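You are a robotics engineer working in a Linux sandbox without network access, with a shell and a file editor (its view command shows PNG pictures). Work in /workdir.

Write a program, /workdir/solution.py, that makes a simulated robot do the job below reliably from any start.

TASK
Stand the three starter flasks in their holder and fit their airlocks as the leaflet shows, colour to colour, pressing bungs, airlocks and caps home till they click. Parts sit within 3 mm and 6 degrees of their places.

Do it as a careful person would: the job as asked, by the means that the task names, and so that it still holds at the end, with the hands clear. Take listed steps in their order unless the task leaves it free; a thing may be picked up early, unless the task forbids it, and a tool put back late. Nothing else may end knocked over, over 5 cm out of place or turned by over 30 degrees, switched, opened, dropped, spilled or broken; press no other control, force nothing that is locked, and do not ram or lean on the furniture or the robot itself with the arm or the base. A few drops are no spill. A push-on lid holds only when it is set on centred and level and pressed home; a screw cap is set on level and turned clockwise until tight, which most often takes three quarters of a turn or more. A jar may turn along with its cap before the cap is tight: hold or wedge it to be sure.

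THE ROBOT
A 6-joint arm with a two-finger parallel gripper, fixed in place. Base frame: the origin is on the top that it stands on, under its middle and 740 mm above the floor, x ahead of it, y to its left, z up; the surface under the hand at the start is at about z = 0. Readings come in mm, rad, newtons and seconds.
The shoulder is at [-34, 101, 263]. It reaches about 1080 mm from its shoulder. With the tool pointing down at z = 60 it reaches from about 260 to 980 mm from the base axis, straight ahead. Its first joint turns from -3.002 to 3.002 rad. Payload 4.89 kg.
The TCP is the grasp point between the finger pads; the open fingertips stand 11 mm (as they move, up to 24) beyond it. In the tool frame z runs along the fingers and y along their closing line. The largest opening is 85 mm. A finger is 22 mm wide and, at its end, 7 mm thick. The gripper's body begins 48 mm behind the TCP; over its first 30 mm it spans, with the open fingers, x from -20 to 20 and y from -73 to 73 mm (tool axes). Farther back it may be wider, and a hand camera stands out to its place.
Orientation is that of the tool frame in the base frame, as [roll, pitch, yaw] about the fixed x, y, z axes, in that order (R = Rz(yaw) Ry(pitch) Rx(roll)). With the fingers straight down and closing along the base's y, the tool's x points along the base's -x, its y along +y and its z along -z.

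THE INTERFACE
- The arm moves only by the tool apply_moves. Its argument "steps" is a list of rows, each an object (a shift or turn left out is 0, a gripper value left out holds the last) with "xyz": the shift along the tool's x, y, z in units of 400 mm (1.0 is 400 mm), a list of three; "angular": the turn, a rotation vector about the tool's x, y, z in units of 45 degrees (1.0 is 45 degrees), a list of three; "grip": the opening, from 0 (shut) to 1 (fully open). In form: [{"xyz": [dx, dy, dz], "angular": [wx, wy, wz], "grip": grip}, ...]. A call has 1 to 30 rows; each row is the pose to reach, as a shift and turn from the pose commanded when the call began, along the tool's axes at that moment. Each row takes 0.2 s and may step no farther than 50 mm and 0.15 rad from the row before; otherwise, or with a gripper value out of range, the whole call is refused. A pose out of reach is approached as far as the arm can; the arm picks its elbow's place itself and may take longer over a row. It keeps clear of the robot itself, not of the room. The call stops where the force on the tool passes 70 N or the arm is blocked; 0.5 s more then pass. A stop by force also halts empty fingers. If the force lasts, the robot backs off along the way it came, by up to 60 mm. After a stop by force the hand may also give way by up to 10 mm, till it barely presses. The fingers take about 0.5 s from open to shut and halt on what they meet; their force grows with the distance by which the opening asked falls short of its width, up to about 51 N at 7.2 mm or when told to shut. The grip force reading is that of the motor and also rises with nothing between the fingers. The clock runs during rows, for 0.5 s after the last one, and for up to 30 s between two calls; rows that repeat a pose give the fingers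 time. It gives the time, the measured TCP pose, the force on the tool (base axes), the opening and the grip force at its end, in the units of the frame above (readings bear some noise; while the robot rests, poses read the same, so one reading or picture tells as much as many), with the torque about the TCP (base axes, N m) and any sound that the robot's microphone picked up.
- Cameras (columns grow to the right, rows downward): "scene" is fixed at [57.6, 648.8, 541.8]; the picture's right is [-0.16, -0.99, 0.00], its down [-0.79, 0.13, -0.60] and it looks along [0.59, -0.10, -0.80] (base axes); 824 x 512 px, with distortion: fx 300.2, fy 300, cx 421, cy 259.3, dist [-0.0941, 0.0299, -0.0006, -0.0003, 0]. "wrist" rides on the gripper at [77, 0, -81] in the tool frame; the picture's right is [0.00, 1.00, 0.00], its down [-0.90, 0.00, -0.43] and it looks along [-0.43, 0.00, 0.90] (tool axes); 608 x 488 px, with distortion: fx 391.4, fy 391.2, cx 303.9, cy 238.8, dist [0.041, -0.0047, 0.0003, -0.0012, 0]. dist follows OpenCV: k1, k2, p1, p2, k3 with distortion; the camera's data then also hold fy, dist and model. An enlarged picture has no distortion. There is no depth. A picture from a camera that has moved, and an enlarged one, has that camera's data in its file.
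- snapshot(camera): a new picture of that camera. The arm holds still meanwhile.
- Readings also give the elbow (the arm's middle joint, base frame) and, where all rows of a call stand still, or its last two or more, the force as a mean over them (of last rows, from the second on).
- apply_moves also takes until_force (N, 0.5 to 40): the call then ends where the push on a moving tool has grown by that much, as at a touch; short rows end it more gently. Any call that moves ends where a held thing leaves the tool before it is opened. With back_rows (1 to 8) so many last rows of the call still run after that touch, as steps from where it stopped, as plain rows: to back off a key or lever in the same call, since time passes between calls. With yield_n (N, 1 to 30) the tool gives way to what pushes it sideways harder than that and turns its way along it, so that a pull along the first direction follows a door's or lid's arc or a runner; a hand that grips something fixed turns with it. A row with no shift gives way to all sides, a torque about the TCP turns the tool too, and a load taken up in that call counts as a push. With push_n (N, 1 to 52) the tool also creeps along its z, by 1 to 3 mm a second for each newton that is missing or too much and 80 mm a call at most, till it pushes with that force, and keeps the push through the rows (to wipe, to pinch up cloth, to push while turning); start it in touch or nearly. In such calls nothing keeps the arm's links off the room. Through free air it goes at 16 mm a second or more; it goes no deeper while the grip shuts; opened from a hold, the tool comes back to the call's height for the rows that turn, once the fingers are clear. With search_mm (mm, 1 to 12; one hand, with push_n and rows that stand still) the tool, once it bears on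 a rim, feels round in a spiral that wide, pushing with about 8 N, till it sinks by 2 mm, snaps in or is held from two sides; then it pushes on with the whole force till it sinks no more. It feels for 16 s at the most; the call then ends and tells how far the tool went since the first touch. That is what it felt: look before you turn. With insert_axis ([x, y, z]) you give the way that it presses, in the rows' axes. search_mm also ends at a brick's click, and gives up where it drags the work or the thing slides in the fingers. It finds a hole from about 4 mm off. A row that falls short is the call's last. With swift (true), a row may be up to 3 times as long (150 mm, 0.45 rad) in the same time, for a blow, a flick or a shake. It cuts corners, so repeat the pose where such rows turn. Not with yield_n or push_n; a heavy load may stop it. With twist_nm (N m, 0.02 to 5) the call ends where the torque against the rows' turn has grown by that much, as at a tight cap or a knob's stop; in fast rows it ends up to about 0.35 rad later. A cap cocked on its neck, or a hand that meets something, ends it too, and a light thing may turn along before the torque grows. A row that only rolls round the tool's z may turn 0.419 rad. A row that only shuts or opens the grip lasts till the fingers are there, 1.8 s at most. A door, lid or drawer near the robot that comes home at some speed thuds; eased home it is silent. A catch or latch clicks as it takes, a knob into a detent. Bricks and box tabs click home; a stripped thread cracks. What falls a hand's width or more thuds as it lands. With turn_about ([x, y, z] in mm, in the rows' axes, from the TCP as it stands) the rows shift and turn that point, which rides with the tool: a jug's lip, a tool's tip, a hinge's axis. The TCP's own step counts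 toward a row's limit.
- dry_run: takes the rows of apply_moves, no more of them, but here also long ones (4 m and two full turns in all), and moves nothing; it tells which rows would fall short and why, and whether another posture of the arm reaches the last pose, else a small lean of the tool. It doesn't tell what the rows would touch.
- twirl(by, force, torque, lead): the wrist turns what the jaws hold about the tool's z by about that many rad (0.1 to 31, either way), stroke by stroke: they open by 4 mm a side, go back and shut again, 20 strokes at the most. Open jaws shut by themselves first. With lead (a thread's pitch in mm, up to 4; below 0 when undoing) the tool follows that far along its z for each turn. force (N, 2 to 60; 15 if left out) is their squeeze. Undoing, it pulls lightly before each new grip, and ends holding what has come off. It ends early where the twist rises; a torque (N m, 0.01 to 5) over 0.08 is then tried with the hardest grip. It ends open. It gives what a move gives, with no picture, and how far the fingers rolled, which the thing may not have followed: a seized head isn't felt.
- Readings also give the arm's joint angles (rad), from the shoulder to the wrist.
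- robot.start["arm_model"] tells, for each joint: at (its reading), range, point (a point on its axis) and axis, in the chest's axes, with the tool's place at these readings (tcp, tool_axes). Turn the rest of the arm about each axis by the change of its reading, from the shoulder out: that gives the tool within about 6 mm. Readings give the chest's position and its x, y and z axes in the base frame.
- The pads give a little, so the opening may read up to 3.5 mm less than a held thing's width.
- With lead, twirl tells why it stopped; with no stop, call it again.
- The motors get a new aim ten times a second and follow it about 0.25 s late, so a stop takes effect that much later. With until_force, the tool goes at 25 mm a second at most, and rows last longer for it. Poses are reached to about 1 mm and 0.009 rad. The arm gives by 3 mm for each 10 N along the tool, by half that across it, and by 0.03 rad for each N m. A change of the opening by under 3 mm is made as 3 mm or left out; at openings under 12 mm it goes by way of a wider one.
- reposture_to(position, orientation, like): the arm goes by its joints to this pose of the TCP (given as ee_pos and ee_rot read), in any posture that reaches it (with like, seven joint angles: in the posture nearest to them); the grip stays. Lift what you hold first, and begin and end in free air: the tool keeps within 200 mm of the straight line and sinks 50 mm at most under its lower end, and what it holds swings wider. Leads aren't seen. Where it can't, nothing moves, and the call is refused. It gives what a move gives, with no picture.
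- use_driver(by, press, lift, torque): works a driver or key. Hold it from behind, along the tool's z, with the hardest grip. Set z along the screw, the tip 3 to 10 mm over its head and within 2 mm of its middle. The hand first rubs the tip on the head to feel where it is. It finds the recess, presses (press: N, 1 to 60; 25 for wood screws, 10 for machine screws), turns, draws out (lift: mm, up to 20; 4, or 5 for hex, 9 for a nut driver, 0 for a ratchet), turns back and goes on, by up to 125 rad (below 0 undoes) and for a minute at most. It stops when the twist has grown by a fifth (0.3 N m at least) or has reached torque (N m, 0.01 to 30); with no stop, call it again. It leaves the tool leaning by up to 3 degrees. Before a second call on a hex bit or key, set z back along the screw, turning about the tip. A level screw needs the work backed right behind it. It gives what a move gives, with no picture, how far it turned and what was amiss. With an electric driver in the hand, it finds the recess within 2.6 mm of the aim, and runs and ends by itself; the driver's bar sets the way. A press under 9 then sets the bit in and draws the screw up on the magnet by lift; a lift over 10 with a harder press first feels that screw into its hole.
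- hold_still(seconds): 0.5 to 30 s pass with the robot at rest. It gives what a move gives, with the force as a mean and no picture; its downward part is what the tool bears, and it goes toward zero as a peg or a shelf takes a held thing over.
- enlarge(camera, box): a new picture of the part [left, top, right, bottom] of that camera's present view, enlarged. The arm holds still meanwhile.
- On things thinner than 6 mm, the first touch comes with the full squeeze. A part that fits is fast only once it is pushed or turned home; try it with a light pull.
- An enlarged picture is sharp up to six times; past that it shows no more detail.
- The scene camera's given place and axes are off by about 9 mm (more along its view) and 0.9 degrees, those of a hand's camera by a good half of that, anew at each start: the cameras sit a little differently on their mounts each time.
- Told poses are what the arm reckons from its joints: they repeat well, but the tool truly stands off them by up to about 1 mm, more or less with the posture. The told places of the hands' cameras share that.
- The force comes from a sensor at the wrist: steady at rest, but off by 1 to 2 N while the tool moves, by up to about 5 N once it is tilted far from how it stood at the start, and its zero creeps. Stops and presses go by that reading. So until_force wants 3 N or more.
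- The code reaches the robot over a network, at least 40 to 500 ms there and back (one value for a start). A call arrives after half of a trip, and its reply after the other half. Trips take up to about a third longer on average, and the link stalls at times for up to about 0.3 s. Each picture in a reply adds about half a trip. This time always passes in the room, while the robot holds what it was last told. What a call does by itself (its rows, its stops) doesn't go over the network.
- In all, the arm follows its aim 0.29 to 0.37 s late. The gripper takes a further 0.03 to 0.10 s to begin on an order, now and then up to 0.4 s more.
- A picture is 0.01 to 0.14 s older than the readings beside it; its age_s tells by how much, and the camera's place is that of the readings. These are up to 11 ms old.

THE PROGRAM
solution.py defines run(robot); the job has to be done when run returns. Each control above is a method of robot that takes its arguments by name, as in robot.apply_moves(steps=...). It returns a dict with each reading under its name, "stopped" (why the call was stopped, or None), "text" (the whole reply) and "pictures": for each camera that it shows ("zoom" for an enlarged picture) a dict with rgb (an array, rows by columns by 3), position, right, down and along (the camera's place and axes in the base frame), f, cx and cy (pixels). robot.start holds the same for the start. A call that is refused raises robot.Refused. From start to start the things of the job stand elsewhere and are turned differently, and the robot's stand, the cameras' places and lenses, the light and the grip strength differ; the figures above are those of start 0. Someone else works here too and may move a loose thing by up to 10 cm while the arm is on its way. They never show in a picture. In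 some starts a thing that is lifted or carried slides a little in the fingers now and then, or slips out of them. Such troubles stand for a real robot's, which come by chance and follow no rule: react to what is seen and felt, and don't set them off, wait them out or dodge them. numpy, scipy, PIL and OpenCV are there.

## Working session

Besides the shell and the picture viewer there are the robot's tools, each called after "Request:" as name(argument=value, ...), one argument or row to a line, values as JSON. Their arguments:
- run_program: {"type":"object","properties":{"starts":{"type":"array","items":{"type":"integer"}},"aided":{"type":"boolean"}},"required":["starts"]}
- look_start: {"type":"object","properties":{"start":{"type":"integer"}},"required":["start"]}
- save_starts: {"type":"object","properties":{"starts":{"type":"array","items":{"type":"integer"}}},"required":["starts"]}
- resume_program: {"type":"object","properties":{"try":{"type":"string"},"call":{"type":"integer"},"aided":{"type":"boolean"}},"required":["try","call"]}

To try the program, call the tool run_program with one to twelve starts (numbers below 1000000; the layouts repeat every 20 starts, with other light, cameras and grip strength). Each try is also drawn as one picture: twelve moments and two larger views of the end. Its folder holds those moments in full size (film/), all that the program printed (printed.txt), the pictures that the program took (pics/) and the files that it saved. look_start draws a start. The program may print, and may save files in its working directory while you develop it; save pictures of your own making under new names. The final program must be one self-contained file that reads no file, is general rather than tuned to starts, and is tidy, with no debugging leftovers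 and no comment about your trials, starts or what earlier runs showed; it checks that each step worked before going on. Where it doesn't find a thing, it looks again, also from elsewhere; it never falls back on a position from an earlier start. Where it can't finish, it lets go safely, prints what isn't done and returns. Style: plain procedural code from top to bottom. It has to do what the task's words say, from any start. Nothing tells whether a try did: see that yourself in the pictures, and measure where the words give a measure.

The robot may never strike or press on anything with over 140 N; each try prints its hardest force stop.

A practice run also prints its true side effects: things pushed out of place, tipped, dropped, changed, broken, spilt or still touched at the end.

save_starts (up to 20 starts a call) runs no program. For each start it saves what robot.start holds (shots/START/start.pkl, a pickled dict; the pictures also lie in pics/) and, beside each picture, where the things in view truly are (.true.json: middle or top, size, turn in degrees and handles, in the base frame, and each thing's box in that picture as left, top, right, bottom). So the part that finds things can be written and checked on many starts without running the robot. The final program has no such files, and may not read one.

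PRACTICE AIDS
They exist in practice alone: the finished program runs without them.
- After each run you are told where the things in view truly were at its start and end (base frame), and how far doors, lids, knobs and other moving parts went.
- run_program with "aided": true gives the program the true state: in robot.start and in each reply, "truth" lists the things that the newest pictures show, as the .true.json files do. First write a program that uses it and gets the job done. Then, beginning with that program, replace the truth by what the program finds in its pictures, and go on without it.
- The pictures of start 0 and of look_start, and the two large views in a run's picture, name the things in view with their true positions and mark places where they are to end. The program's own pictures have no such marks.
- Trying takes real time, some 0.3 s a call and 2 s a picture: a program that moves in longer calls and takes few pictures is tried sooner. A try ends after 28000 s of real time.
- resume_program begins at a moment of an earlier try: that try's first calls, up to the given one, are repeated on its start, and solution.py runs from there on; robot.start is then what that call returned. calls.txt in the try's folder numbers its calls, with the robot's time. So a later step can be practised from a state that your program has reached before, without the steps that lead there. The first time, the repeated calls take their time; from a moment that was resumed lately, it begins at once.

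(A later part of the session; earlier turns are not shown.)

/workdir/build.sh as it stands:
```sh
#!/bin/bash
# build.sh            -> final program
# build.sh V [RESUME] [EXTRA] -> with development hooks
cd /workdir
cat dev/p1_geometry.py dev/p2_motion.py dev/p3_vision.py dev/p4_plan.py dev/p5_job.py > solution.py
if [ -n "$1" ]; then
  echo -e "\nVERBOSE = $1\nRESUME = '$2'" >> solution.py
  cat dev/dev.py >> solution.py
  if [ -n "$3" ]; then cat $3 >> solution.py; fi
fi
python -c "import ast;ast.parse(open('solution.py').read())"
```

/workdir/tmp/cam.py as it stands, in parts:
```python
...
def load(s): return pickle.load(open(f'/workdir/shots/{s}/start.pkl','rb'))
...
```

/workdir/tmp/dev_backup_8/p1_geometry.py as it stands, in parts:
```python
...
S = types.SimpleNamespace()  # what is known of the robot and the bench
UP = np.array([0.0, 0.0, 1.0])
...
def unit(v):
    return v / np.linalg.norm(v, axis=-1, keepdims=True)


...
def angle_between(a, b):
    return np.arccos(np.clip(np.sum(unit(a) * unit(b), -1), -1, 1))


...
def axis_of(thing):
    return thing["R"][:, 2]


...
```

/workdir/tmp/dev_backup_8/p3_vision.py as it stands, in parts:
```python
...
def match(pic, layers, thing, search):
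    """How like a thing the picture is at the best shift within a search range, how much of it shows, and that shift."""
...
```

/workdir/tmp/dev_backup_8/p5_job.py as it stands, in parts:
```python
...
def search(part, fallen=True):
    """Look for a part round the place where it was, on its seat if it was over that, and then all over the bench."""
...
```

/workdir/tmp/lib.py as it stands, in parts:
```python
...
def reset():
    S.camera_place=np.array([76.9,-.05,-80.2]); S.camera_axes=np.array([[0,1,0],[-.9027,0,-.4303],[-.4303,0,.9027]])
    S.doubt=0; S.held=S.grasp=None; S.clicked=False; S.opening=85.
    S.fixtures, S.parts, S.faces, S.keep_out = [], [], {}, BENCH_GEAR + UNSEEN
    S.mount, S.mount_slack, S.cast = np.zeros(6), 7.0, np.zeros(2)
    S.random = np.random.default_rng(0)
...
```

```bash
cd /workdir; cat > tmp/t106.py <<'E'
import re,sys,glob,collections
import numpy as np
C=collections.defaultdict(list); deep=collections.defaultdict(list)
for d in sorted(sum([glob.glob('runs/'+g) for g in sys.argv[1:]],[])):
    L=open(d+'/full.txt').read().split('\n'); kind=None; zs=[]
    def flush():
        if kind in('bung','airlock','cap') and zs: C[kind].append(len(zs)); deep[kind].append((d[5:],np.round(np.array(zs)-max(zs),1)))
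    for l in L:
        if l.startswith('=='):
            flush(); m=re.match(r'== fit (\w+) (\w+)',l); kind=m.group(2) if m else None; zs=[]
        elif "'until_force': 5" in l and ' h [' in l:
            zs.append(float(re.search(r' h \[([^\]]*)\]',l).group(1).split()[2]))
    flush()
for k in C:
    print(k,len(C[k]),sorted(collections.Counter(C[k]).items()))
    for r,z in deep[k]:
        if len(z)>3: print('   ',r,z)
E
python tmp/t106.py '07[34]*' '08[689]*'
```

```text
bung 179 [(1, 177), (2, 1), (3, 1)]
airlock 179 [(1, 129), (2, 14), (3, 21), (4, 5), (5, 5), (6, 3), (10, 1), (12, 1)]
    073_start1015 [ -1.4   0.   -0.6  -0.1 -26.7]
    073_start1018 [ -1.3   0.   -2.2  -0.8  -0.8 -26.8]
    074_start1035 [ -2.7  -1.2   0.   -1.7 -26.7]
    086_start1043 [ -1.2   0.   -1.1  -0.5  -1.6   0.    0.   -0.2  -0.1 -26.6]
    086_start1045 [ -1.6  -1.1   0.   -1.3 -26.4]
    088_start1050 [ -1.7  -0.6  -0.2   0.  -26.9]
    088_start1051 [ -1.5  -1.    0.  -27.1]
    088_start1053 [ -1.   -0.6   0.   -2.  -26.7]
    088_start1054 [ -1.8  -0.6   0.  -26.9]
    088_start1056 [ -1.1   0.   -0.2 -26. ]
    089_start1061 [  0.   -0.1  -2.   -1.4  -0.1  -2.1  -1.3  -0.2   0.   -1.9  -1.7 -26.9]
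    089_start1061 [ -1.9   0.   -1.3  -0.1  -0.1 -26.8]
    089_start1062 [ -1.9  -0.7   0.  -26.5]
    089_start1063 [ -0.2  -1.7  -0.6  -2.    0.  -26.5]
    089_start1068 [ -1.5  -0.7   0.  -27.6]
cap 182 [(1, 119), (2, 18), (3, 18), (4, 10), (5, 6), (6, 3), (7, 1), (8, 1), (9, 1), (11, 1), (12, 4)]
    073_start1007 [ 0.  -0.3 -0.3 -1.2 -6.5]
    073_start1015 [ 0.  -0.6 -2.1 -1.1 -0.4 -6.7]
    073_start1018 [-1.3 -1.  -0.4  0.  -1.3 -7.4]
    073_start1023 [-1.   0.  -0.3 -7.2]
    074_start1024 [-1.5 -0.2  0.  -7.3]
    074_start1024 [-0.6 -0.5  0.  -6.7]
    074_start1026 [-1.9 -0.6 -0.1 -1.  -0.3  0.  -7.7]
    074_start1026 [-0.7 -0.4 -0.2  0.  -8.1]
    074_start1026 [-1.5 -0.9 -0.7 -0.7 -0.4  0.  -0.1 -0.2  0.   0.  -1.1 -0.1]
    074_start1026 [-0.8 -0.7  0.  -7.9]
    074_start1027 [-1.1  0.  -1.7 -6. ]
    086_start1036 [-0.4 -0.4  0.  -6.3]
    086_start1038 [ 0.  -0.7 -0.2 -1.1 -6.6]
    086_start1039 [-0.5 -0.9 -0.2 -0.3 -0.1 -0.4  0.  -0.2 -0.7 -3.2 -6.7]
    086_start1043 [ 0.  -1.5 -0.3 -1.6 -1.4 -1.6 -1.7 -1.5 -0.6 -1.1 -0.6 -8.5]
    088_start1050 [-0.3  0.  -0.6 -6. ]
    088_start1051 [-0.3  0.  -0.5 -5.3]
    088_start1052 [-0.9 -0.4 -0.3 -0.9 -1.9  0.  -1.1 -0.7 -7.4]
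    088_start1053 [-0.6 -0.9  0.   0.  -1.3 -5.9]
    088_start1054 [ 0.  -1.1 -1.7 -1.6 -9.2]
    088_start1055 [-1.2 -0.5 -0.7 -0.1 -0.3  0.  -0.6 -2.5]
    088_start1056 [-1.1 -1.   0.  -1.  -9. ]
    089_start1065 [-0.8 -0.8  0.  -8.1]
    089_start1065 [-0.1  0.   0.  -6.2]
    089_start1066 [-1.5 -1.4  0.  -0.4 -1.7 -1.1 -0.8 -0.7 -0.4 -0.1 -0.3 -0.3]
    089_start1069 [-1.2 -0.3  0.   0.  -0.3 -0.7 -0.6  0.   0.  -0.8 -0.6 -0.3]
    089_start1070 [-0.8 -1.   0.   0.  -7.5]
```

```bash
cd /workdir; sed -n 30,50p tmp/t99.py; python tmp/t99.py '08[689]*' | tail -12; python - <<'E'
import pickle,numpy as np
rows=pickle.load(open('/workdir/tmp/bells.pkl','rb'))
for r in rows:
    a=np.array(r[2:]); d1=np.hypot(*a[1:3]); d2=np.hypot(*a[4:6])
    if max(d1,np.nan_to_num(d2))>2.3: print(r[0],r[1],np.round(a,1),round(d1,1),round(d2,1))
E
grep -h hung runs/089_start1060/full.txt
```

```text
    A=np.array([r[2:] for r in rows if r[1]==c])
    for nm,m in (('plumb',A[:,0]<8),('lean',A[:,0]>=8)):
        if m.any(): print(c,nm,m.sum(),'after drop',A[m,1:3].mean(0),A[m,1:3].std(0),'end',np.nanmean(A[m,4:6],0),np.nanstd(A[m,4:6],0),'change',np.nanstd(A[m,4:6]-A[m,1:3],0))
for r in sorted(rows,key=lambda r:-np.nanmax([np.hypot(r[3],r[4]),np.hypot(r[6],r[7])]))[:30]: print(r[0],r[1],np.array(r[2:]))
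089_start1060 red [ 0.22 -1.22  1.57  0.   -0.61  0.78  0.    0.   -0.  ]
089_start1062 red [23.51  0.88  0.25  0.   -0.49  1.92  0.   -0.4   0.  ]
088_start1059 yellow [ 4.62  1.46  1.35  4.    1.46  1.35  4.   -0.    0.  ]
089_start1069 red [23.91 -0.37 -0.93  0.   -0.72 -1.85  0.   -0.4  -0.  ]
086_start1048 blue [ 0.13 -1.71  0.99  0.   -1.71  0.99  0.   -0.    0.  ]
086_start1047 red [ 0.31 -1.96  0.27  0.   -1.96  0.27  0.   -0.01  0.  ]
089_start1071 red [12.12 -1.88  0.54  0.   -1.88  0.54  0.    0.21  0.  ]
086_start1043 yellow [ 4.3  -1.24  1.04  4.   -1.24  1.04  4.   -0.    0.  ]
088_start1056 yellow [ 4.56 -0.71  0.03  4.   -1.5  -0.57  4.   -0.   -0.  ]
089_start1064 yellow [ 4.25 -0.39  1.53  4.    0.6   1.4   4.   -0.01  0.  ]
086_start1037 yellow [4.66 0.03 1.58 4.   0.03 1.58 4.   0.   0.  ]
089_start1061 yellow [ 4.62  0.38  1.52  5.   -0.12  0.65  5.    0.   -0.  ]
086_start1041 yellow [ 4.7  1.8 -2.3  5.   1.4 -3.3  5.   0.  -0. ] 3.0 3.6
088_start1054 yellow [28.5  1.1 -2.8  4.   1.1 -2.8  4.  -0.4 -0. ] 3.0 3.0
089_start1060 yellow [ 4.5 -2.   1.5  4.  -2.7  2.2  4.   0.   0. ] 2.5 3.5
089_start1068 yellow [ 5.2 -1.1  2.7  4.  -0.3  2.1  4.   0.  -0. ] 2.9 2.1
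  hung 4 calls, tilt mrad 0.6 off [0.8 0.3 0.2]
  hung 7 calls, tilt mrad 3.5 off [-0.4 -0.4  0.7]
  hung 8 calls, tilt mrad 0.9 off [0.  1.  0.6]
```

```bash
cd /workdir; cat > tmp/t107.py <<'E'
exec(open('/workdir/tmp/lib.py').read())
import glob,re
reset()
rows=[]
for run in sorted(sum([glob.glob('runs/'+a) for a in sys.argv[1:]],[])):
    fs=sorted(glob.glob(run+'/log/p*.pkl'))
    if len(fs)<30: continue
    data=[pickle.load(open(f,'rb')) for f in fs[len(fs)//2:]]
    hung={}
    c=None
    for l in open(run+'/full.txt'):
        m=re.match(r'== fit bell (\w+)',l)
        if m: c=m.group(1)
        m=re.match(r'  hung (\d+) calls, tilt mrad (\S+) off \[([^\]]*)\]',l)
        if m: hung[c]=(float(m.group(2)),np.array(m.group(3).split(),float))
    c='yellow'
    for k,(raw,st,T) in enumerate(data):
        b=[q for q in st['parts'] if q['kind']=='bell' and q['colour']==c]
        if b and b[0]['state']=='fitted': break
    else: continue
    R=np.array([raw['right'],raw['down'],raw['along']]).T@S.camera_axes
    fl=[q for q in st['parts'] if q['kind']=='flask' and q['colour']==c][0]
    down=unit(axis_of(fl)*(1,1,0)); side=np.cross(UP,down); F=np.array([down,side]).T
    def off(T):
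        P={t['name'].split()[-1]:np.array(t['centre'],float) for t in T if t['name'].startswith(c) and t['centre'][2]>72}
        if 'airlock' not in P: return np.zeros(2)*np.nan
        B=[t for t in T if 'white airlock bell' in t['name'] and np.linalg.norm(t['centre']-P['airlock'])<20]
        return (B[0]['centre']-(P['airlock']+8*axis_of(fl)))@F if B else np.zeros(2)*np.nan
    o1,o2=off(T),off(data[-1][2])
    rows.append(np.r_[o1,o2])
    print(run[5:],'drop',o1,'end',o2,'hand lean',round(np.degrees(angle_between(R[:,2],-axis_of(fl)))),'closing line at',round(np.degrees(np.arctan2(R[:,1]@side,R[:,1]@down)))%180,'tilt',hung[c][0],'off',hung[c][1]@F)
A=np.array(rows); print(np.nanmean(A,0),np.nanstd(A,0))
E
python tmp/t107.py '08[689]*'
```

```text
086_start1036 drop [-0.5  -1.41] end [ 0.13 -0.63] hand lean 12 closing line at 118 tilt 2.5 off [ 0.17 -0.27]
086_start1037 drop [ 1.56 -0.27] end [ 1.56 -0.27] hand lean 0 closing line at 169 tilt 0.8 off [-0.06  0.28]
086_start1038 drop [ 1.49 -0.14] end [0.63 0.36] hand lean 0 closing line at 90 tilt 1.6 off [0.19 0.12]
086_start1039 drop [2.2 0.2] end [2.2 0.2] hand lean 12 closing line at 116 tilt 6.7 off [ 0.29 -0.12]
086_start1040 drop [-1.29 -0.77] end [ 0.11 -0.64] hand lean 0 closing line at 28 tilt 1.9 off [0.05 0.22]
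086_start1041 drop [ 2.8  -0.97] end [ 3.56 -0.32] hand lean 0 closing line at 18 tilt 1.5 off [-0.11 -0.49]
086_start1043 drop [ 1.61 -0.21] end [ 1.61 -0.21] hand lean 0 closing line at 43 tilt 2.4 off [-0.05 -0.08]
086_start1044 drop [-1.32 -0.71] end [-0.62  0.  ] hand lean 12 closing line at 75 tilt 1.6 off [-0.14 -0.71]
086_start1045 drop [ 0.23 -0.48] end [ 0.23 -0.48] hand lean 12 closing line at 114 tilt 0.7 off [ 0.34 -0.64]
086_start1046 drop [-1.17 -0.87] end [-0.31 -1.37] hand lean 12 closing line at 15 tilt 1.9 off [-0.3   0.29]
086_start1047 drop [-0.64 -0.  ] end [-0.64 -0.  ] hand lean 12 closing line at 126 tilt 2.8 off [-0.07  0.07]
086_start1048 drop [ 0.13 -0.65] end [-1.28 -0.76] hand lean 0 closing line at 20 tilt 1.9 off [-0.09  0.21]
088_start1041 drop [-1.37 -0.72] end [-0.68  0.  ] hand lean 0 closing line at 9 tilt 0.8 off [ 0.14 -0.14]
088_start1049 drop [ 0.18 -2.08] end [ 0.18 -2.08] hand lean 0 closing line at 168 tilt 2.0 off [0.28 0.02]
088_start1050 drop [-0.63 -0.  ] end [0.76 0.29] hand lean 0 closing line at 57 tilt 2.1 off [ 0.11 -0.19]
088_start1051 drop [-0.62  0.  ] end [-1.3  -0.73] hand lean 12 closing line at 92 tilt 0.6 off [-0.21 -0.08]
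088_start1052 drop [-0.02  0.79] end [0.76 0.17] hand lean 0 closing line at 75 tilt 0.9 off [0.62 0.79]
088_start1053 drop [ 0.74 -0.03] end [ 0.02 -0.72] hand lean 0 closing line at 156 tilt 2.2 off [-0.2   0.36]
088_start1054 drop [0.13 3.07] end [0.13 3.07] hand lean 24 closing line at 110 tilt 0.5 off [ 0.25 -0.16]
088_start1055 drop [-0.02  0.78] end [-0.02  0.78] hand lean 36 closing line at 111 tilt 2.7 off [-0.41  0.45]
088_start1056 drop [0.07 0.7 ] end [0.78 1.41] hand lean 0 closing line at 172 tilt 1.2 off [-0.07 -0.21]
088_start1057 drop [0.79 0.04] end [0.79 0.04] hand lean 0 closing line at 151 tilt 1.4 off [-0.3   0.56]
088_start1058 drop [-0.68 -0.  ] end [ 0.07 -0.66] hand lean 0 closing line at 79 tilt 5.2 off [ 0.16 -0.27]
088_start1059 drop [ 0.51 -1.92] end [ 0.51 -1.92] hand lean 0 closing line at 58 tilt 2.4 off [-0.16 -0.25]
089_start1060 drop [ 1.83 -1.68] end [ 2.66 -2.24] hand lean 0 closing line at 11 tilt 3.5 off [-0.11  0.56]
089_start1061 drop [-1.43 -0.64] end [-0.66  0.  ] hand lean 0 closing line at 10 tilt 0.9 off [-0.23 -0.19]
089_start1062 drop [-0.65 -0.  ] end [-0.65 -0.  ] hand lean 0 closing line at 16 tilt 0.5 off [-0.1  0.2]
089_start1063 drop [-0.64 -1.41] end [ 0.07 -2.11] hand lean 0 closing line at 45 tilt 3.7 off [ 0.15 -0.56]
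089_start1064 drop [-0.71  1.41] end [-1.37  0.66] hand lean 0 closing line at 131 tilt 0.9 off [-0.38  0.33]
089_start1065 drop [-0.64 -0.  ] end [-0.64 -0.  ] hand lean 12 closing line at 117 tilt 1.3 off [0.5  0.75]
089_start1066 drop [-1.23 -0.81] end [ 0.17 -0.59] hand lean 0 closing line at 17 tilt 0.8 off [0.14 0.02]
089_start1067 drop [0.75 0.04] end [0.75 0.04] hand lean 24 closing line at 166 tilt 1.4 off [0.21 0.08]
089_start1068 drop [ 2.86 -0.73] end [ 2.16 -0.02] hand lean 0 closing line at 7 tilt 2.8 off [-0.14 -0.14]
089_start1069 drop [0.07 0.67] end [-0.68  0.  ] hand lean 0 closing line at 169 tilt 3.5 off [-0.43 -0.12]
089_start1070 drop [-0.29 -1.38] end [-0.29 -1.38] hand lean 0 closing line at 59 tilt 1.2 off [0.09 0.53]
089_start1071 drop [-0.62  0.  ] end [-0.62  0.  ] hand lean 12 closing line at 88 tilt 1.2 off [-0.17  0.11]
[ 0.1  -0.28  0.28 -0.28] [1.15 0.96 1.11 0.98]
```

```bash
cd /workdir && ./build.sh && wc -l solution.py && python -m py_compile solution.py && grep -n -i -E "truth|pickle|open\(|dev_|DEBUG|trial|start [0-9]|runs/" solution.py; diff -r dev tmp/dev_backup_8 && echo same
```

```text
1789 solution.py
same
```

```bash
cd /workdir && cat dev/p3_vision.py
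```

```text
# ---------------------------------------------------------------- pictures

# How a face looks. The first four are told by their colour; "glass" may look like anything.
LOOKS = ("red", "yellow", "blue", "grey", "bare", "glass", "hidden")
GREY, BARE, GLASS, HIDDEN = range(3, 7)
TABLE_CHROMA = np.array([0.27, 0.30])
MOUNT_DOUBT = np.array([5, 5, 9, 0.012, 0.012, 0.012])  # how far the hand's camera may sit off its told pose


def prepare(raw, on_hand):
    """A picture without distortion, with its camera's data."""
    lens = np.array([[raw["f"], 0, raw["cx"]], [0, raw.get("fy", raw["f"]), raw["cy"]], [0, 0, 1]], float)
    size = raw["rgb"].shape[1::-1]
    u, v = cv2.initUndistortRectifyMap(lens, np.array(raw.get("dist", [0] * 5), float), None, lens, size, cv2.CV_32F)
    left, _, right = np.linalg.svd(np.array([raw["right"], raw["down"], raw["along"]], float))
    axes, place = left @ right, np.array(raw["position"], float)
    tool = axes.T @ S.camera_axes
    return {"rgb": cv2.remap(raw["rgb"].astype(np.float32), u, v, cv2.INTER_CUBIC, None, cv2.BORDER_REPLICATE),
            "outside": (u < 1) | (v < 1) | (u > size[0] - 2) | (v > size[1] - 2),
            "f": lens.diagonal()[:2], "centre": lens[:2, 2], "place": place, "axes": axes,
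            "hand": (place - tool @ S.camera_place, tool, S.width) if on_hand else None}


def chroma(pic):
    rgb = np.log(np.maximum(cv2.GaussianBlur(pic["rgb"], (0, 0), 0.7), 0) + 4)
    return rgb[..., :2] - rgb[..., 1:]


def classify(pic, cast):
    """Add, for each look, a map from 0 to 1 of where the picture shows it."""
    u, v = np.moveaxis(chroma(pic) - cast, -1, 0)
    light = cv2.GaussianBlur(pic["rgb"].max(-1), (0, 0), 0.7)
    lit = (light - 28) / 16
    margins = [np.minimum.reduce([(u - v - 0.3) / 0.2, (u - 0.35) / 0.2, lit]),
               np.minimum.reduce([(v - u - 0.3) / 0.2, (0.33 + 0.06 * v - u) / 0.08, lit]),
               np.minimum.reduce([(-u - v - 0.33) / 0.14, lit]),
               np.minimum.reduce([(0.35 - u - v) / 0.14, (0.11 + u + v) / 0.1, (0.2 - abs(u - v)) / 0.1, (light - 55) / 25])]
    pic["maps"] = np.stack([np.clip(m + 0.5, 0, 1) for m in margins], -1).astype(np.float32)
    pic["light"] = light
    return pic


def take_picture():
    """A new picture from the hand; its camera's pose also tells the tool's pose more finely than the readings."""
    pic = prepare(S.robot.snapshot(camera="wrist")["pictures"]["wrist"], True)
    set_pose(*pic["hand"][:2])
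    return classify(pic, S.cast)


def camera(pic):
    """The place of a picture's camera, and its right, down and along as rows."""
    if pic["hand"] is None:
        return pic["place"], pic["axes"]
    return pic["place"] + S.mount[:3] @ pic["axes"], turn(S.mount[3:]).T @ pic["axes"]


def pixels(pic, seen):
    """Where points that are given in the camera's axes show in the picture."""
    return pic["centre"] + pic["f"] * seen[..., :2] / np.maximum(seen[..., 2:], 8)


def project(pic, points):
    place, axes = camera(pic)
    return pixels(pic, (points - place) @ axes.T)


def at_height(pic, pixel, z):
    """The point at height z that shows at a pixel."""
    place, axes = camera(pic)
    ray = np.r_[(pixel - pic["centre"]) / pic["f"], 1] @ axes
    return place + ray * (z - place[2]) / min(ray[2], -1e-3)


def sample(image, points, outside=0):
    points = points.astype(np.float32)
    return cv2.remap(image, points[..., 0], points[..., 1], cv2.INTER_LINEAR, None, cv2.BORDER_CONSTANT, outside)


def corners(low, high):
    return np.array([(x, y, z) for x in (low[0], high[0]) for y in (low[1], high[1]) for z in (low[2], high[2])], float)


def faces_of(thing):
    """The convex pieces of a thing as (points in its own axes, look)."""
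    key = thing["kind"], thing["colour"]
    if key not in S.faces:
        if thing["kind"] == "holder":
            faces = [(circle(29.4, POCKET_FLOOR + 0.2, 48) + (pocket_x(c), 0, 0), c) for c in COLOURS]
            faces += [(corners((-36, -67, HOLDER_TOP), (36, -49, HOLDER_TOP)) + (pocket_x(c), 0, 0), c) for c in COLOURS]
            faces += [(corners((164, -17, 0), (188, 17, 8)) * (side, 1, 1), "glass") for side in (-1, 1)]
        elif thing["kind"] == "stand":
            faces = [(corners(STAND_SIZE * (-0.5, -0.5, 0), STAND_SIZE * (0.5, 0.5, 1)), "bare")]
        elif thing["kind"] == "leaflet":
            sheet = corners((-LEAFLET_WIDTH / 2, 0, 0), (LEAFLET_WIDTH / 2, 0, LEAFLET_LENGTH))
            faces = [(sheet @ turn([-LEAFLET_LEAN, 0, 0]).T, "grey")]
        else:
            faces = [(np.vstack([circle(r0, h0, 40), circle(r1, h1, 40)]), thing["colour"] if look == "colour" else look)
                     for h0, r0, h1, r1, look in CONES[thing["kind"]]]
        S.faces[key] = [(points, LOOKS.index(look)) for points, look in faces]
    return S.faces[key]


def fill(image, outline, value):
    cv2.fillConvexPoly(image, np.round(np.clip(outline, -2e4, 2e4) * 16).astype(np.int32), value, cv2.LINE_8, 4)


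def hull_order(points):
    return cv2.convexHull(points.astype(np.float32), returnPoints=False)[:, 0]


def hand_mask(pic):
    """Where a picture shows nothing, or the robot's own fingers."""
    mask = pic["outside"].astype(np.uint8)
    if pic["hand"] is not None:
        p, R, width = pic["hand"]
        y, z, slack = width / 2, fingertip(width), S.mount_slack
        pad = np.vstack([corners((-11 - slack, y - slack, z - 39), (11 + slack, y + 7 + slack, z + slack / 2)),
                         corners((-8 - slack, y, z - 39), (8 + slack, y + 14 + slack, z - 10))])
        link = np.vstack([corners((-12 - slack, y + 4, z - 42), (12 + slack, y + 15 + slack, z - 34)),
                          corners((-15 - slack, y + 10, z - 58), (15 + slack, y + 30 + slack, z - 46)),
                          corners((-19 - slack, y / 2 + 4, -56), (19 + slack, y / 2 + 20, -50))])
        for piece in (pad, link):
            for side in (-1, 1):
                outline = project(pic, p + (piece * (1, side, 1)) @ R.T)
                fill(mask, outline[hull_order(outline)], 1)
    return mask > 0


def outlines(pic, things):
    """The things' faces in a picture, farthest first, as (thing, look, outline in pixels, outline in space)."""
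    place, axes = camera(pic)
    size = np.array(pic["outside"].shape[::-1])
    found = []
    for thing in things:
        squash = min(S.width / 39, 1) if thing is S.held and thing["kind"] == "bung" else 1
        for points, look in faces_of(thing):
            points = to_world(thing, points * (1, squash, 1))
            seen = (points - place) @ axes.T
            flat = pixels(pic, seen)
            if seen[:, 2].max() > 20 and np.all(flat.max(0) > 0) and np.all(flat.min(0) < size):
                order = hull_order(flat)
                depth = np.linalg.norm(points.mean(0) - place) + 1e4 * (thing["kind"] not in CONES)
                found.append((depth, thing, look, flat[order], points[order]))
    return [face[1:] for face in sorted(found, key=lambda face: -face[0])]


def draw(pic, things):
    """The picture as it is expected: the number of the face at each pixel, the faces, and each number's look."""
    faces = outlines(pic, things)
    numbers = np.zeros(pic["outside"].shape, np.uint8)
    for number, (_, _, outline, _) in enumerate(faces, 1):
        fill(numbers, outline, number)
    numbers[hand_mask(pic)] = len(faces) + 1
    return numbers, faces, np.array([BARE] + [face[1] for face in faces] + [HIDDEN])


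# ---------------------------------------------------------------- measuring by edges

def find_edges(pic, drawing, things, reach):
    """Points on the things' expected edges, the edges' normals, and how far out along these they really show."""
    numbers, faces, looks = drawing
    ours = np.array([False] + [any(face[0] is thing for thing in things) for face in faces] + [False])

    def number_at(points):
        return cv2.remap(numbers, points[None].astype(np.float32), None, cv2.INTER_NEAREST, None,
                         cv2.BORDER_CONSTANT, len(faces) + 1)[0]

    found = []
    for number in np.flatnonzero(ours):
        _, look, outline, points = faces[number - 1]
        sides = np.roll(outline, -1, 0) - outline
        ends = np.cumsum(np.linalg.norm(sides, axis=1))
        if ends[-1] < 8:
            continue
        steps = np.arange(0.5, ends[-1], max(2.5, ends[-1] / 150))
        side = np.searchsorted(ends, steps)
        share = (ends[side] - steps) / np.linalg.norm(sides[side], axis=1)
        points = share[:, None] * points[side] + (1 - share[:, None]) * np.roll(points, -1, 0)[side]
        flat, normal = project(pic, points), unit(sides[side] @ [[0, -1], [1, 0]])
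        beyond = number_at(flat + 2.2 * normal)
        keep = number_at(flat - 0.8 * normal) == number
        keep &= (looks[beyond] != look) | ((look == GREY) & ~ours[beyond])
        keep &= (look < BARE) | (ours[beyond] & (looks[beyond] < BARE))
        for distance in (2.2, 3 + reach, -3 - reach):
            keep &= looks[number_at(flat + distance * normal)] != HIDDEN
        found.append((points[keep], normal[keep], np.full(keep.sum(), look), looks[beyond][keep]))
    if sum(len(face[0]) for face in found) < 6:
        return np.zeros((0, 3)), np.zeros((0, 2)), np.zeros(0)
    points, normal, inner, outer = (np.concatenate(column) for column in zip(*found))

    sign = (inner[:, None] == np.arange(4)).astype(float) - (outer[:, None] == np.arange(4))
    return locate_edges(pic, pic["maps"], sign, (inner == GREY) & (outer >= GREY), points, normal, reach)


def finger_edges(pic, reach):
    """The same for the far sides and the ends of the finger pads."""
    p, R, width = pic["hand"]
    y, z = width / 2, fingertip(width)
    points, normals = [], []
    for side in (-1, 1):
        middle = project(pic, p + R @ (0, side * y, z - 15))
        for a, b in (((-11, side * y, z - 30), (-11, side * y, z - 7)), ((-5, side * y, z), (5, side * y, z))):
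            points.append(p + np.linspace(a, b, 10) @ R.T)
            first, last = project(pic, points[-1][[0, -1]])
            normal = unit((last - first) @ [[0, -1], [1, 0]])
            normals += [normal * np.sign(normal @ (first - middle))] * 10
    dark = np.clip(3 - 4 * pic["light"] / np.median(pic["light"]), 0, 1)
    return locate_edges(pic, dark, np.ones((40, 1)), np.zeros(40, bool), np.vstack(points), np.array(normals), reach)


def locate_edges(pic, maps, sign, pale, points, normal, reach):
    """Search along each normal for the step down in a signed sum of maps; at pale points any contrast counts too."""
    flat = project(pic, points)
    along = np.arange(-reach - 3, reach + 3.1, 0.5)

    def steps_in(image):
        profile = sample(image, flat[:, None] + along[:, None] * normal[:, None])
        total = np.cumsum(profile.reshape(len(flat), len(along), -1), 1)
        return (2 * total[:, 6:-6] - total[:, :-12] - total[:, 12:]) / 6

    step = np.sum(steps_in(maps) * sign[:, None], -1)
    contrast = np.linalg.norm(steps_in(pic["rgb"]), axis=-1) / (sample(pic["light"], flat[None]).T + 20)
    step[pale] = 0.2 * step[pale] + 0.9 * (contrast / (contrast + 0.12))[pale]
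    best = np.argmax(step * (1 - 0.3 * (along[6:-6] / reach) ** 2), 1)
    offset = along[6:-6][best] + 0.25

    # The edge lies where the colour is half way between those on its two sides.
    rgb = sample(pic["rgb"], flat[:, None] + (offset[:, None] + np.arange(-3, 3.1, 0.5))[..., None] * normal[:, None])
    inside, outside = rgb[:, :3].mean(1, keepdims=True), rgb[:, -3:].mean(1, keepdims=True)
    mix = np.sum((rgb - outside) * (inside - outside), -1) / (np.sum((inside - outside) ** 2, -1) + 1)
    fine = 0.5 * np.clip(mix[:, 2:-2], -0.2, 1.2).sum(1) - 2.25
    keep = step[np.arange(len(best)), best] > 0.35
    return points[keep], normal[keep], (offset + np.clip(fine, -1.5, 1.5))[keep]


def freedom(things, pivot, frame, shifts, turns):
    """Things that move as one: by about these shifts along a frame's axes, and these turns about them at a pivot."""
    return {"things": things, "pivot": np.array(pivot, float), "frame": frame,
            "spread": np.r_[np.broadcast_to(shifts, 3), np.broadcast_to(turns, 3)] + 1e-6}


def adjust(pics, groups, reaches=(10, 5, 3, 2), calibrate=False):
    """Move the groups, and the camera on its mount if asked, till their edges fit; gives each one's fitting points.

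    The fingers' edges help with the camera only once it is nearly right, since they are so close to it."""
    spread = np.concatenate([group["spread"] for group in groups] + [calibrate * MOUNT_DOUBT + 1e-6])
    moved = np.r_[np.zeros(6 * len(groups)), calibrate * S.mount]
    others = [thing for thing in known_things() if not any(thing is t for g in groups for t in g["things"])]
    fitting = np.zeros(len(groups), int)
    for reach in reaches:
        rows, offsets, weights, owners = [], [], [], []
        for pic in pics:
            place, axes = camera(pic)
            drawing = draw(pic, others + [thing for group in groups for thing in group["things"]])
            edges = [find_edges(pic, drawing, group["things"], reach) for group in groups]
            if calibrate and reach < 7:
                edges.append(finger_edges(pic, 2 * reach))
            for i, (points, normal, offset) in enumerate(edges):
                seen = (points - place) @ axes.T
                normal = normal * pic["f"] / seen[:, 2:]
                slope = np.c_[normal, -np.sum(normal * seen[:, :2], 1) / seen[:, 2]]
                row = np.zeros((len(points), len(spread)))
                if i < len(groups):
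                    lever, frame = points - groups[i]["pivot"], groups[i]["frame"]
                    row[:, 6 * i:6 * i + 6] = np.c_[slope @ axes @ frame, np.cross(lever, slope @ axes) @ frame]
                row[:, -6:] = -np.c_[slope, np.cross(seen, slope)]
                rows.append(row * spread)
                offsets.append(offset)
                weights.append(np.full(len(points), 4 / (1 + len(points) / 40)))
                owners.append(np.full(len(points), i))
        rows, offsets, weights, owners = (np.concatenate(column) for column in (rows, offsets, weights, owners))
        misfit = 0 * offsets
        for tolerance in np.geomspace(reach, max(0.7, reach / 5), 6):
            weighted = rows.T * weights / (1 + (misfit / tolerance) ** 2) ** 2
            step = np.linalg.solve(weighted @ rows + np.eye(len(spread)), weighted @ offsets - moved / spread)
            misfit = offsets - rows @ step
        step *= spread
        moved += step
        for i, group in enumerate(groups):
            shift, twist = group["frame"] @ step[6 * i:6 * i + 3], turn(group["frame"] @ step[6 * i + 3:6 * i + 6])
            for thing in group["things"]:
                thing["o"] = group["pivot"] + shift + twist @ (thing["o"] - group["pivot"])
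                thing["R"] = twist @ thing["R"]
            group["pivot"] = group["pivot"] + shift
            fitting[i] = np.sum(abs(misfit[owners == i]) < 1.2)
        if calibrate:
            S.mount = moved[-6:].copy()
    return fitting


# ---------------------------------------------------------------- finding things

def top_view(pics, images, grid):
    """The mean of the pictures' images at the points of a grid in space; 0 where none of them sees."""
    total, count = 0, 0
    for pic, image in zip(pics, images):
        flat = project(pic, grid)
        seen = 1 - sample(hand_mask(pic).astype(np.float32), flat, 1)[..., None]
        total, count = total + seen * sample(image, flat).reshape(*grid.shape[:2], -1), count + seen
    return (total / np.maximum(count, 1)).astype(np.float32)


def best_match(view, grid, pattern, radius, yaws):
    """The place and turn at which a pattern fits all layers of a top view best, and how well."""
    cell = np.linalg.norm(grid[1, 0] - grid[0, 0])
    x, y = np.mgrid[-int(radius / cell):int(radius / cell) + 1, -int(radius / cell):int(radius / cell) + 1] * cell
    best = (-np.inf,)
    for yaw in yaws:
        weights = pattern(x * np.cos(yaw) + y * np.sin(yaw), y * np.cos(yaw) - x * np.sin(yaw))
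        fits = [cv2.filter2D(view[..., i], -1, w.astype(np.float32), borderType=cv2.BORDER_CONSTANT)
                for i, w in enumerate(weights)]
        fit = np.prod(np.maximum(fits, 0.02), 0) ** (1 / len(fits))
        if fit.max() > best[0]:
            best = fit.max(), grid[np.unravel_index(fit.argmax(), fit.shape)] * (1, 1, 0), yaw
    return best


def share(region):
    return region / max(region.sum(), 1)


def holder_pattern(x, y):
    weights = []
    for colour in COLOURS:
        radius, along = np.hypot(x - pocket_x(colour), y), abs(x - pocket_x(colour))
        label = (along < 36) & (abs(y + 58) < 9)
        around = ((radius > 35) & (radius < 44)) | ((along < 50) & (abs(y + 79) < 6)) | ((abs(along - 50) < 7) & (abs(y + 58) < 9))
        weights.append((share(radius < 29) + share(label) - 2 * share(around)) / 2)
    return weights


def grid_of(low, high, z, cell):
    x, y = np.mgrid[low[0]:high[0]:cell, low[1]:high[1]:cell]
    return np.stack([x, y, 0 * x + z], -1)


def find_holder(pics, low=(-500, -1100), high=(1150, 1100), cell=6.0):
    grid = grid_of(low, high, 13, cell)
    tints = [np.clip(chroma(pic) @ [[1, -1.6, -0.9], [-1, 1, -0.9]] + (0, 0.1, 0), 0, 1) for pic in pics]
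    view = top_view(pics, [tint.astype(np.float32) for tint in tints], grid)
    fit, place, yaw = best_match(view, grid, holder_pattern, 180, np.radians(np.arange(0, 360, 3)))
    return fit, new_thing("holder", None, place, turn(yaw * UP))


def stand_pattern(x, y):
    holes = [np.hypot(x - place, y) for place in (-66, 0, 66)]
    body, around = (abs(x) < 90) & (abs(y) < 26), (abs(x) < 105) & (abs(y) < 41)
    return [share((r > 8) & (r < 14)) - share(r < 4.5) for r in holes] + [2 * share(body) - 2 * share(around & ~body)]


def leaflet_pattern(x, y):
    sheet = (abs(x) < LEAFLET_WIDTH / 2) & (y > 0) & (y < 45)
    before = (abs(x) < LEAFLET_WIDTH / 2) & (y < 0) & (y > -25)
    beside = (abs(abs(x) - LEAFLET_WIDTH / 2 - 20) < 20) & (y > 0) & (y < 45)
    return [share(sheet) - 0.7 * share(before) - 0.3 * share(beside)]


def find_fixtures(pics):
    """Find the leaflet and the airlock stand, which the hand has to keep clear of."""
    wood = [np.clip(np.log((pic["light"] + 1) / cv2.blur(pic["light"] + 1, (99, 99))), -0.7, 0.3)
            * (1 - pic["maps"].max(-1)) for pic in pics]
    searches = [("leaflet", 3, 5.0, [pic["maps"][..., GREY] for pic in pics], leaflet_pattern, 260, range(-30, 31, 2)),
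                ("stand", STAND_SIZE[2], 2.5, [np.dstack([light] * 4) for light in wood], stand_pattern, 115, range(-90, 90, 3))]
    S.fixtures = []
    for kind, z, cell, images, pattern, radius, turns in searches:
        grid = to_world(S.holder, grid_of(*WORK_AREA, z, cell))
        fit, place, angle = best_match(top_view(pics, images, grid), grid, pattern, radius, np.radians(turns))
        if fit > 0.2:
            S.fixtures.append(new_thing(kind, None, place, turn((yaw_of(S.holder) + angle) * UP)))
            if kind == "leaflet":
                adjust(pics, [on_table(S.fixtures[-1])], (14, 8, 4))


def on_table(thing, shift=12):
    return freedom([thing], thing["o"], np.eye(3), (shift, shift, 0), (0, 0, 0.1 * (thing["kind"] not in CONES)))


def at_rest(thing):
    """The ways in which a loose part may stand off its present pose."""
    axis = axis_of(thing)
    if abs(axis[2]) > 0.95 and (thing["kind"] == "airlock" or thing["kind"] == "flask" and thing["o"][2] > 3):
        return freedom([thing], middle_of(thing), np.eye(3), (12, 12, 3), (0.08, 0.08, 0))
    if abs(axis[2]) > 0.95:
        return on_table(thing)
    along = unit(axis * (1, 1, 0))
    tipped = thing["kind"] == "airlock" and not thing.get("flat")
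    return freedom([thing], middle_of(thing), np.stack([along, np.cross(UP, along), UP], 1),
                   (12, 12, 6 * tipped), (0, 0.25 * tipped, 0.25))


def backdrop(pic, thing):
    """For each look: where a picture speaks for or against a thing, where else it shows the look, and what is open."""
    numbers, faces, looks = draw(pic, [other for other in known_things() if other is not thing])
    covering = np.array([False] + [face[0]["kind"] in CONES for face in faces] + [True])[numbers]
    layers = {}
    for look in {look for _, look in faces_of(thing) if look < BARE}:
        taken = cv2.dilate((covering | (looks[numbers] == look) | (looks[numbers] == GLASS)).astype(np.uint8),
                           np.ones((3, 3))) > 0
        shown = pic["maps"][..., look]
        lettering = cv2.dilate(pic["maps"][..., GREY], np.ones((2, 2))) if thing["kind"] == "flask" else 0
        against = np.where(covering, 0, np.maximum(1 - shown - lettering, 0))
        against = against * (0.55 if thing["kind"] == "bell" else 1)  # its shaded side takes on the table's colour
        layers[look] = np.dstack([np.where(taken, 0, shown), against]).astype(np.float32)
    return layers


def match(pic, layers, thing, search):
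    """How like a thing the picture is at the best shift within a search range, how much of it shows, and that shift."""
    faces = outlines(pic, [thing])
    if not faces:
        return 0, 0, np.zeros(2)
    every = np.vstack([face[2] for face in faces])
    low, high = np.floor(every.min(0)) - 10, np.ceil(every.max(0)) + 10
    if max(high - low) > 700:
        return 0, 0, np.zeros(2)
    expected = np.full((high - low).astype(int)[::-1], BARE, np.uint8)
    for _, look, outline, _ in faces:
        fill(expected, outline - low, look)
    move = np.array([[1, 0, search - low[0]], [0, 1, search - low[1]]], float)
    fits, amounts = [], []
    for look, layer in layers.items():
        region = (expected == look).astype(np.uint8)
        rim = (cv2.dilate(region, np.ones((9, 9))) > cv2.dilate(region, np.ones((3, 3)))) & (expected != GLASS)
        patch = cv2.warpAffine(layer, move, tuple((high - low).astype(int) + 2 * search), flags=cv2.INTER_NEAREST)
        pro, contra, stray = (cv2.matchTemplate(patch[..., i], share(part).astype(np.float32), cv2.TM_CCORR)
                              for i, part in ((0, region), (1, region), (0, rim)))
        amounts.append(pro + contra)
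        fits.append((pro - contra) / np.maximum(pro + contra, 0.4) - stray)
    fit = np.mean(fits, 0)
    at = np.unravel_index(fit.argmax(), fit.shape)
    return fit[at], np.mean(amounts, 0)[at], np.array(at[::-1]) - search


def hole_mismatch(pic, thing):
    """1 where a bung's top shows no hole or a cap's top shows one, else 0."""
    top = length_of(thing)
    if thing["kind"] not in ("bung", "cap") or angle_between(camera(pic)[0] - thing["o"], axis_of(thing)) > 0.9:
        return 0
    inner, outer = (sample(pic["light"], project(pic, to_world(thing, circle(r, top - 1, 12)))[None]) for r in (2.5, 12))
    return float((np.percentile(inner, 30) < 0.72 * np.median(outer)) != (thing["kind"] == "bung"))


def tell_ends(pic, part):
    """A bell or a cap looks much the same either way round, but its hollow end is unevenly dark inside the rim."""
    toward = unit(camera(pic)[0] - middle_of(part)) @ axis_of(part)
    if part["kind"] in ("bell", "cap") and abs(toward) > 0.6:
        radii = OUTLINE[part["kind"]][1][0] - np.arange(0, 10.1, 0.5)
        rings = project(pic, to_world(part, [circle(r, length_of(part) * (toward > 0), 24) for r in radii]))
        light, hidden = sample(pic["light"], rings) + 1, sample(hand_mask(pic).astype(np.float32), rings, 1)
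        darkest, lightest = np.percentile(light[8:], (10, 90))
        rim = light[3 * (part["kind"] == "cap"):7].max(0)
        evenness = max(np.median(light[7:16].min(0) / rim), darkest / lightest + 0.06)
        if hidden.mean() < 0.1 and (evenness < 0.86 if toward > 0 else evenness > 0.89):
            part.update(turned_round(part))


def likeness(pics, thing, backdrops=None):
    """How like a thing at its pose the pictures are, from -1 to 1, and how many full views of it they amount to."""
    total, amount = 0, 0
    for pic, layers in zip(pics, backdrops or [backdrop(pic, thing) for pic in pics]):
        fit, shown, _ = match(pic, layers, thing, 2)
        total, amount = total + shown * (fit - 0.5 * hole_mismatch(pic, thing)), amount + shown
    return total / max(amount, 0.3), amount


def colour_shown(pic, part):
    """How much of what should be in sight of a part shows its colours, from 0 to 1; 1 if next to nothing is in sight."""
    numbers, faces, looks = draw(pic, known_things())
    own = np.array([False] + [face[0] is part and face[1] < BARE for face in faces] + [False])[numbers]
    own = cv2.erode(own.astype(np.uint8), np.ones((3, 3))) > 0
    return pic["maps"][own, looks[numbers[own]]].mean() if own.sum() > 150 else 1.0


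def resting_poses(kind, place, fallen):
    """The ways in which a part may rest near a place: (its axis, the height of its lower end's middle)."""
    grounds = [0, POCKET_FLOOR + 2, HOLDER_TOP] if distance_to(S.holder, place * (1, 1, 0)) < 25 else [0]
    lying = [(lying_axis(kind, level(yaw)), LYING[kind][1]) for yaw in np.arange(24) * np.pi / 12]
    if kind == "airlock":
        poses = lying + [(-UP, 94)] * fallen
        if any(thing["kind"] == "stand" and distance_to(thing, place) < 25 for thing in S.fixtures):
            poses.append((UP, 8))
    else:
        poses = [(UP, 0)] + (lying + [(-UP, 32)] * (kind == "bung")) * fallen
    return [(axis, z + ground) for axis, z in poses for ground in (grounds if fallen or kind in ("flask", "airlock") else [0])]


def find_part(pics, thing, near=None, fallen=False):
    """Look for a part in the pictures, everywhere or near a place; True if it was found, and then it has its pose."""
    kind = thing["kind"]
    mark = {"flask": 69, "bung": 24, "airlock": 42, "bell": 24, "cap": 8}[kind]  # the height of its coloured middle
    look = GREY if kind == "bell" else LOOKS.index(thing["colour"])
    backdrops = [backdrop(pic, thing) for pic in pics]
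    guesses = []
    for pic, layers in zip(pics, backdrops):
        blobs = cv2.morphologyEx((layers[look][..., 0] > 0.5).astype(np.uint8), cv2.MORPH_OPEN, np.ones((2, 2)))
        _, _, stats, centres = cv2.connectedComponentsWithStats(cv2.dilate(blobs, np.ones((3, 3))))
        for (_, _, width, height, area), centre in zip(stats[1:], centres[1:]):
            place = at_height(pic, centre, mark if kind == "flask" else 20)
            scale = pic["f"][0] / np.linalg.norm(place - camera(pic)[0])
            if not 120 < area / scale ** 2 < 15000 or not is_on_bench(place, fallen):
                continue
            if near is not None and np.linalg.norm((place - near)[:2]) > 190:
                continue
            found = []
            for axis, z in resting_poses(kind, place, fallen):
                guess = dict(thing, R=align(UP, axis), flat=False)
                guess["o"] = at_height(pic, centre, z + mark * axis[2]) - mark * axis
                search = int(max(width, height) / 2 + (20 if kind == "flask" else 4) * scale)
                fit, _, shift = match(pic, layers, guess, min(search, 90))
                guess["o"] = at_height(pic, centre + shift, z + mark * axis[2]) - mark * axis
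                found.append((fit - 0.5 * hole_mismatch(pic, guess), guess))
            guesses += [(fit, guess) for fit, guess in sorted(found, key=lambda g: -g[0])[:3]
                        if fit > 0.05 and is_on_bench(middle_of(guess), fallen)]
    guesses = [guess for _, guess in sorted(guesses, key=lambda g: -g[0])[:24]]
    guesses.sort(key=lambda guess: -weigh(*likeness(pics, guess, backdrops)))
    best, before = (0.25, None), dict(thing)
    for guess in guesses[:3]:
        thing.update(guess)
        adjust(pics, [at_rest(thing)], (8, 4, 2))
        best = max(best, (weigh(*likeness(pics, thing, backdrops)), dict(thing)), key=lambda b: b[0])
    thing.update(best[1] or before)
    if best[1] is not None:
        thing["state"] = "loose"
        level_out(pics, thing)
    return best[1] is not None


def weigh(fit, amount):
    return fit * amount / (amount + 0.3)


def level_out(pics, thing):
    """An airlock that all but lies flat on the table does lie flat."""
    if thing["kind"] == "airlock" and abs(axis_of(thing)[2]) < 0.1 and on_axis(thing, 64)[2] < 19.5:
        middle, axis = on_axis(thing, 64), unit(axis_of(thing) * (1, 1, 0))
        thing.update(o=np.r_[middle[:2], 17] - 64 * axis, R=align(UP, axis), flat=True)
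        adjust(pics, [at_rest(thing)], (3, 2))
```

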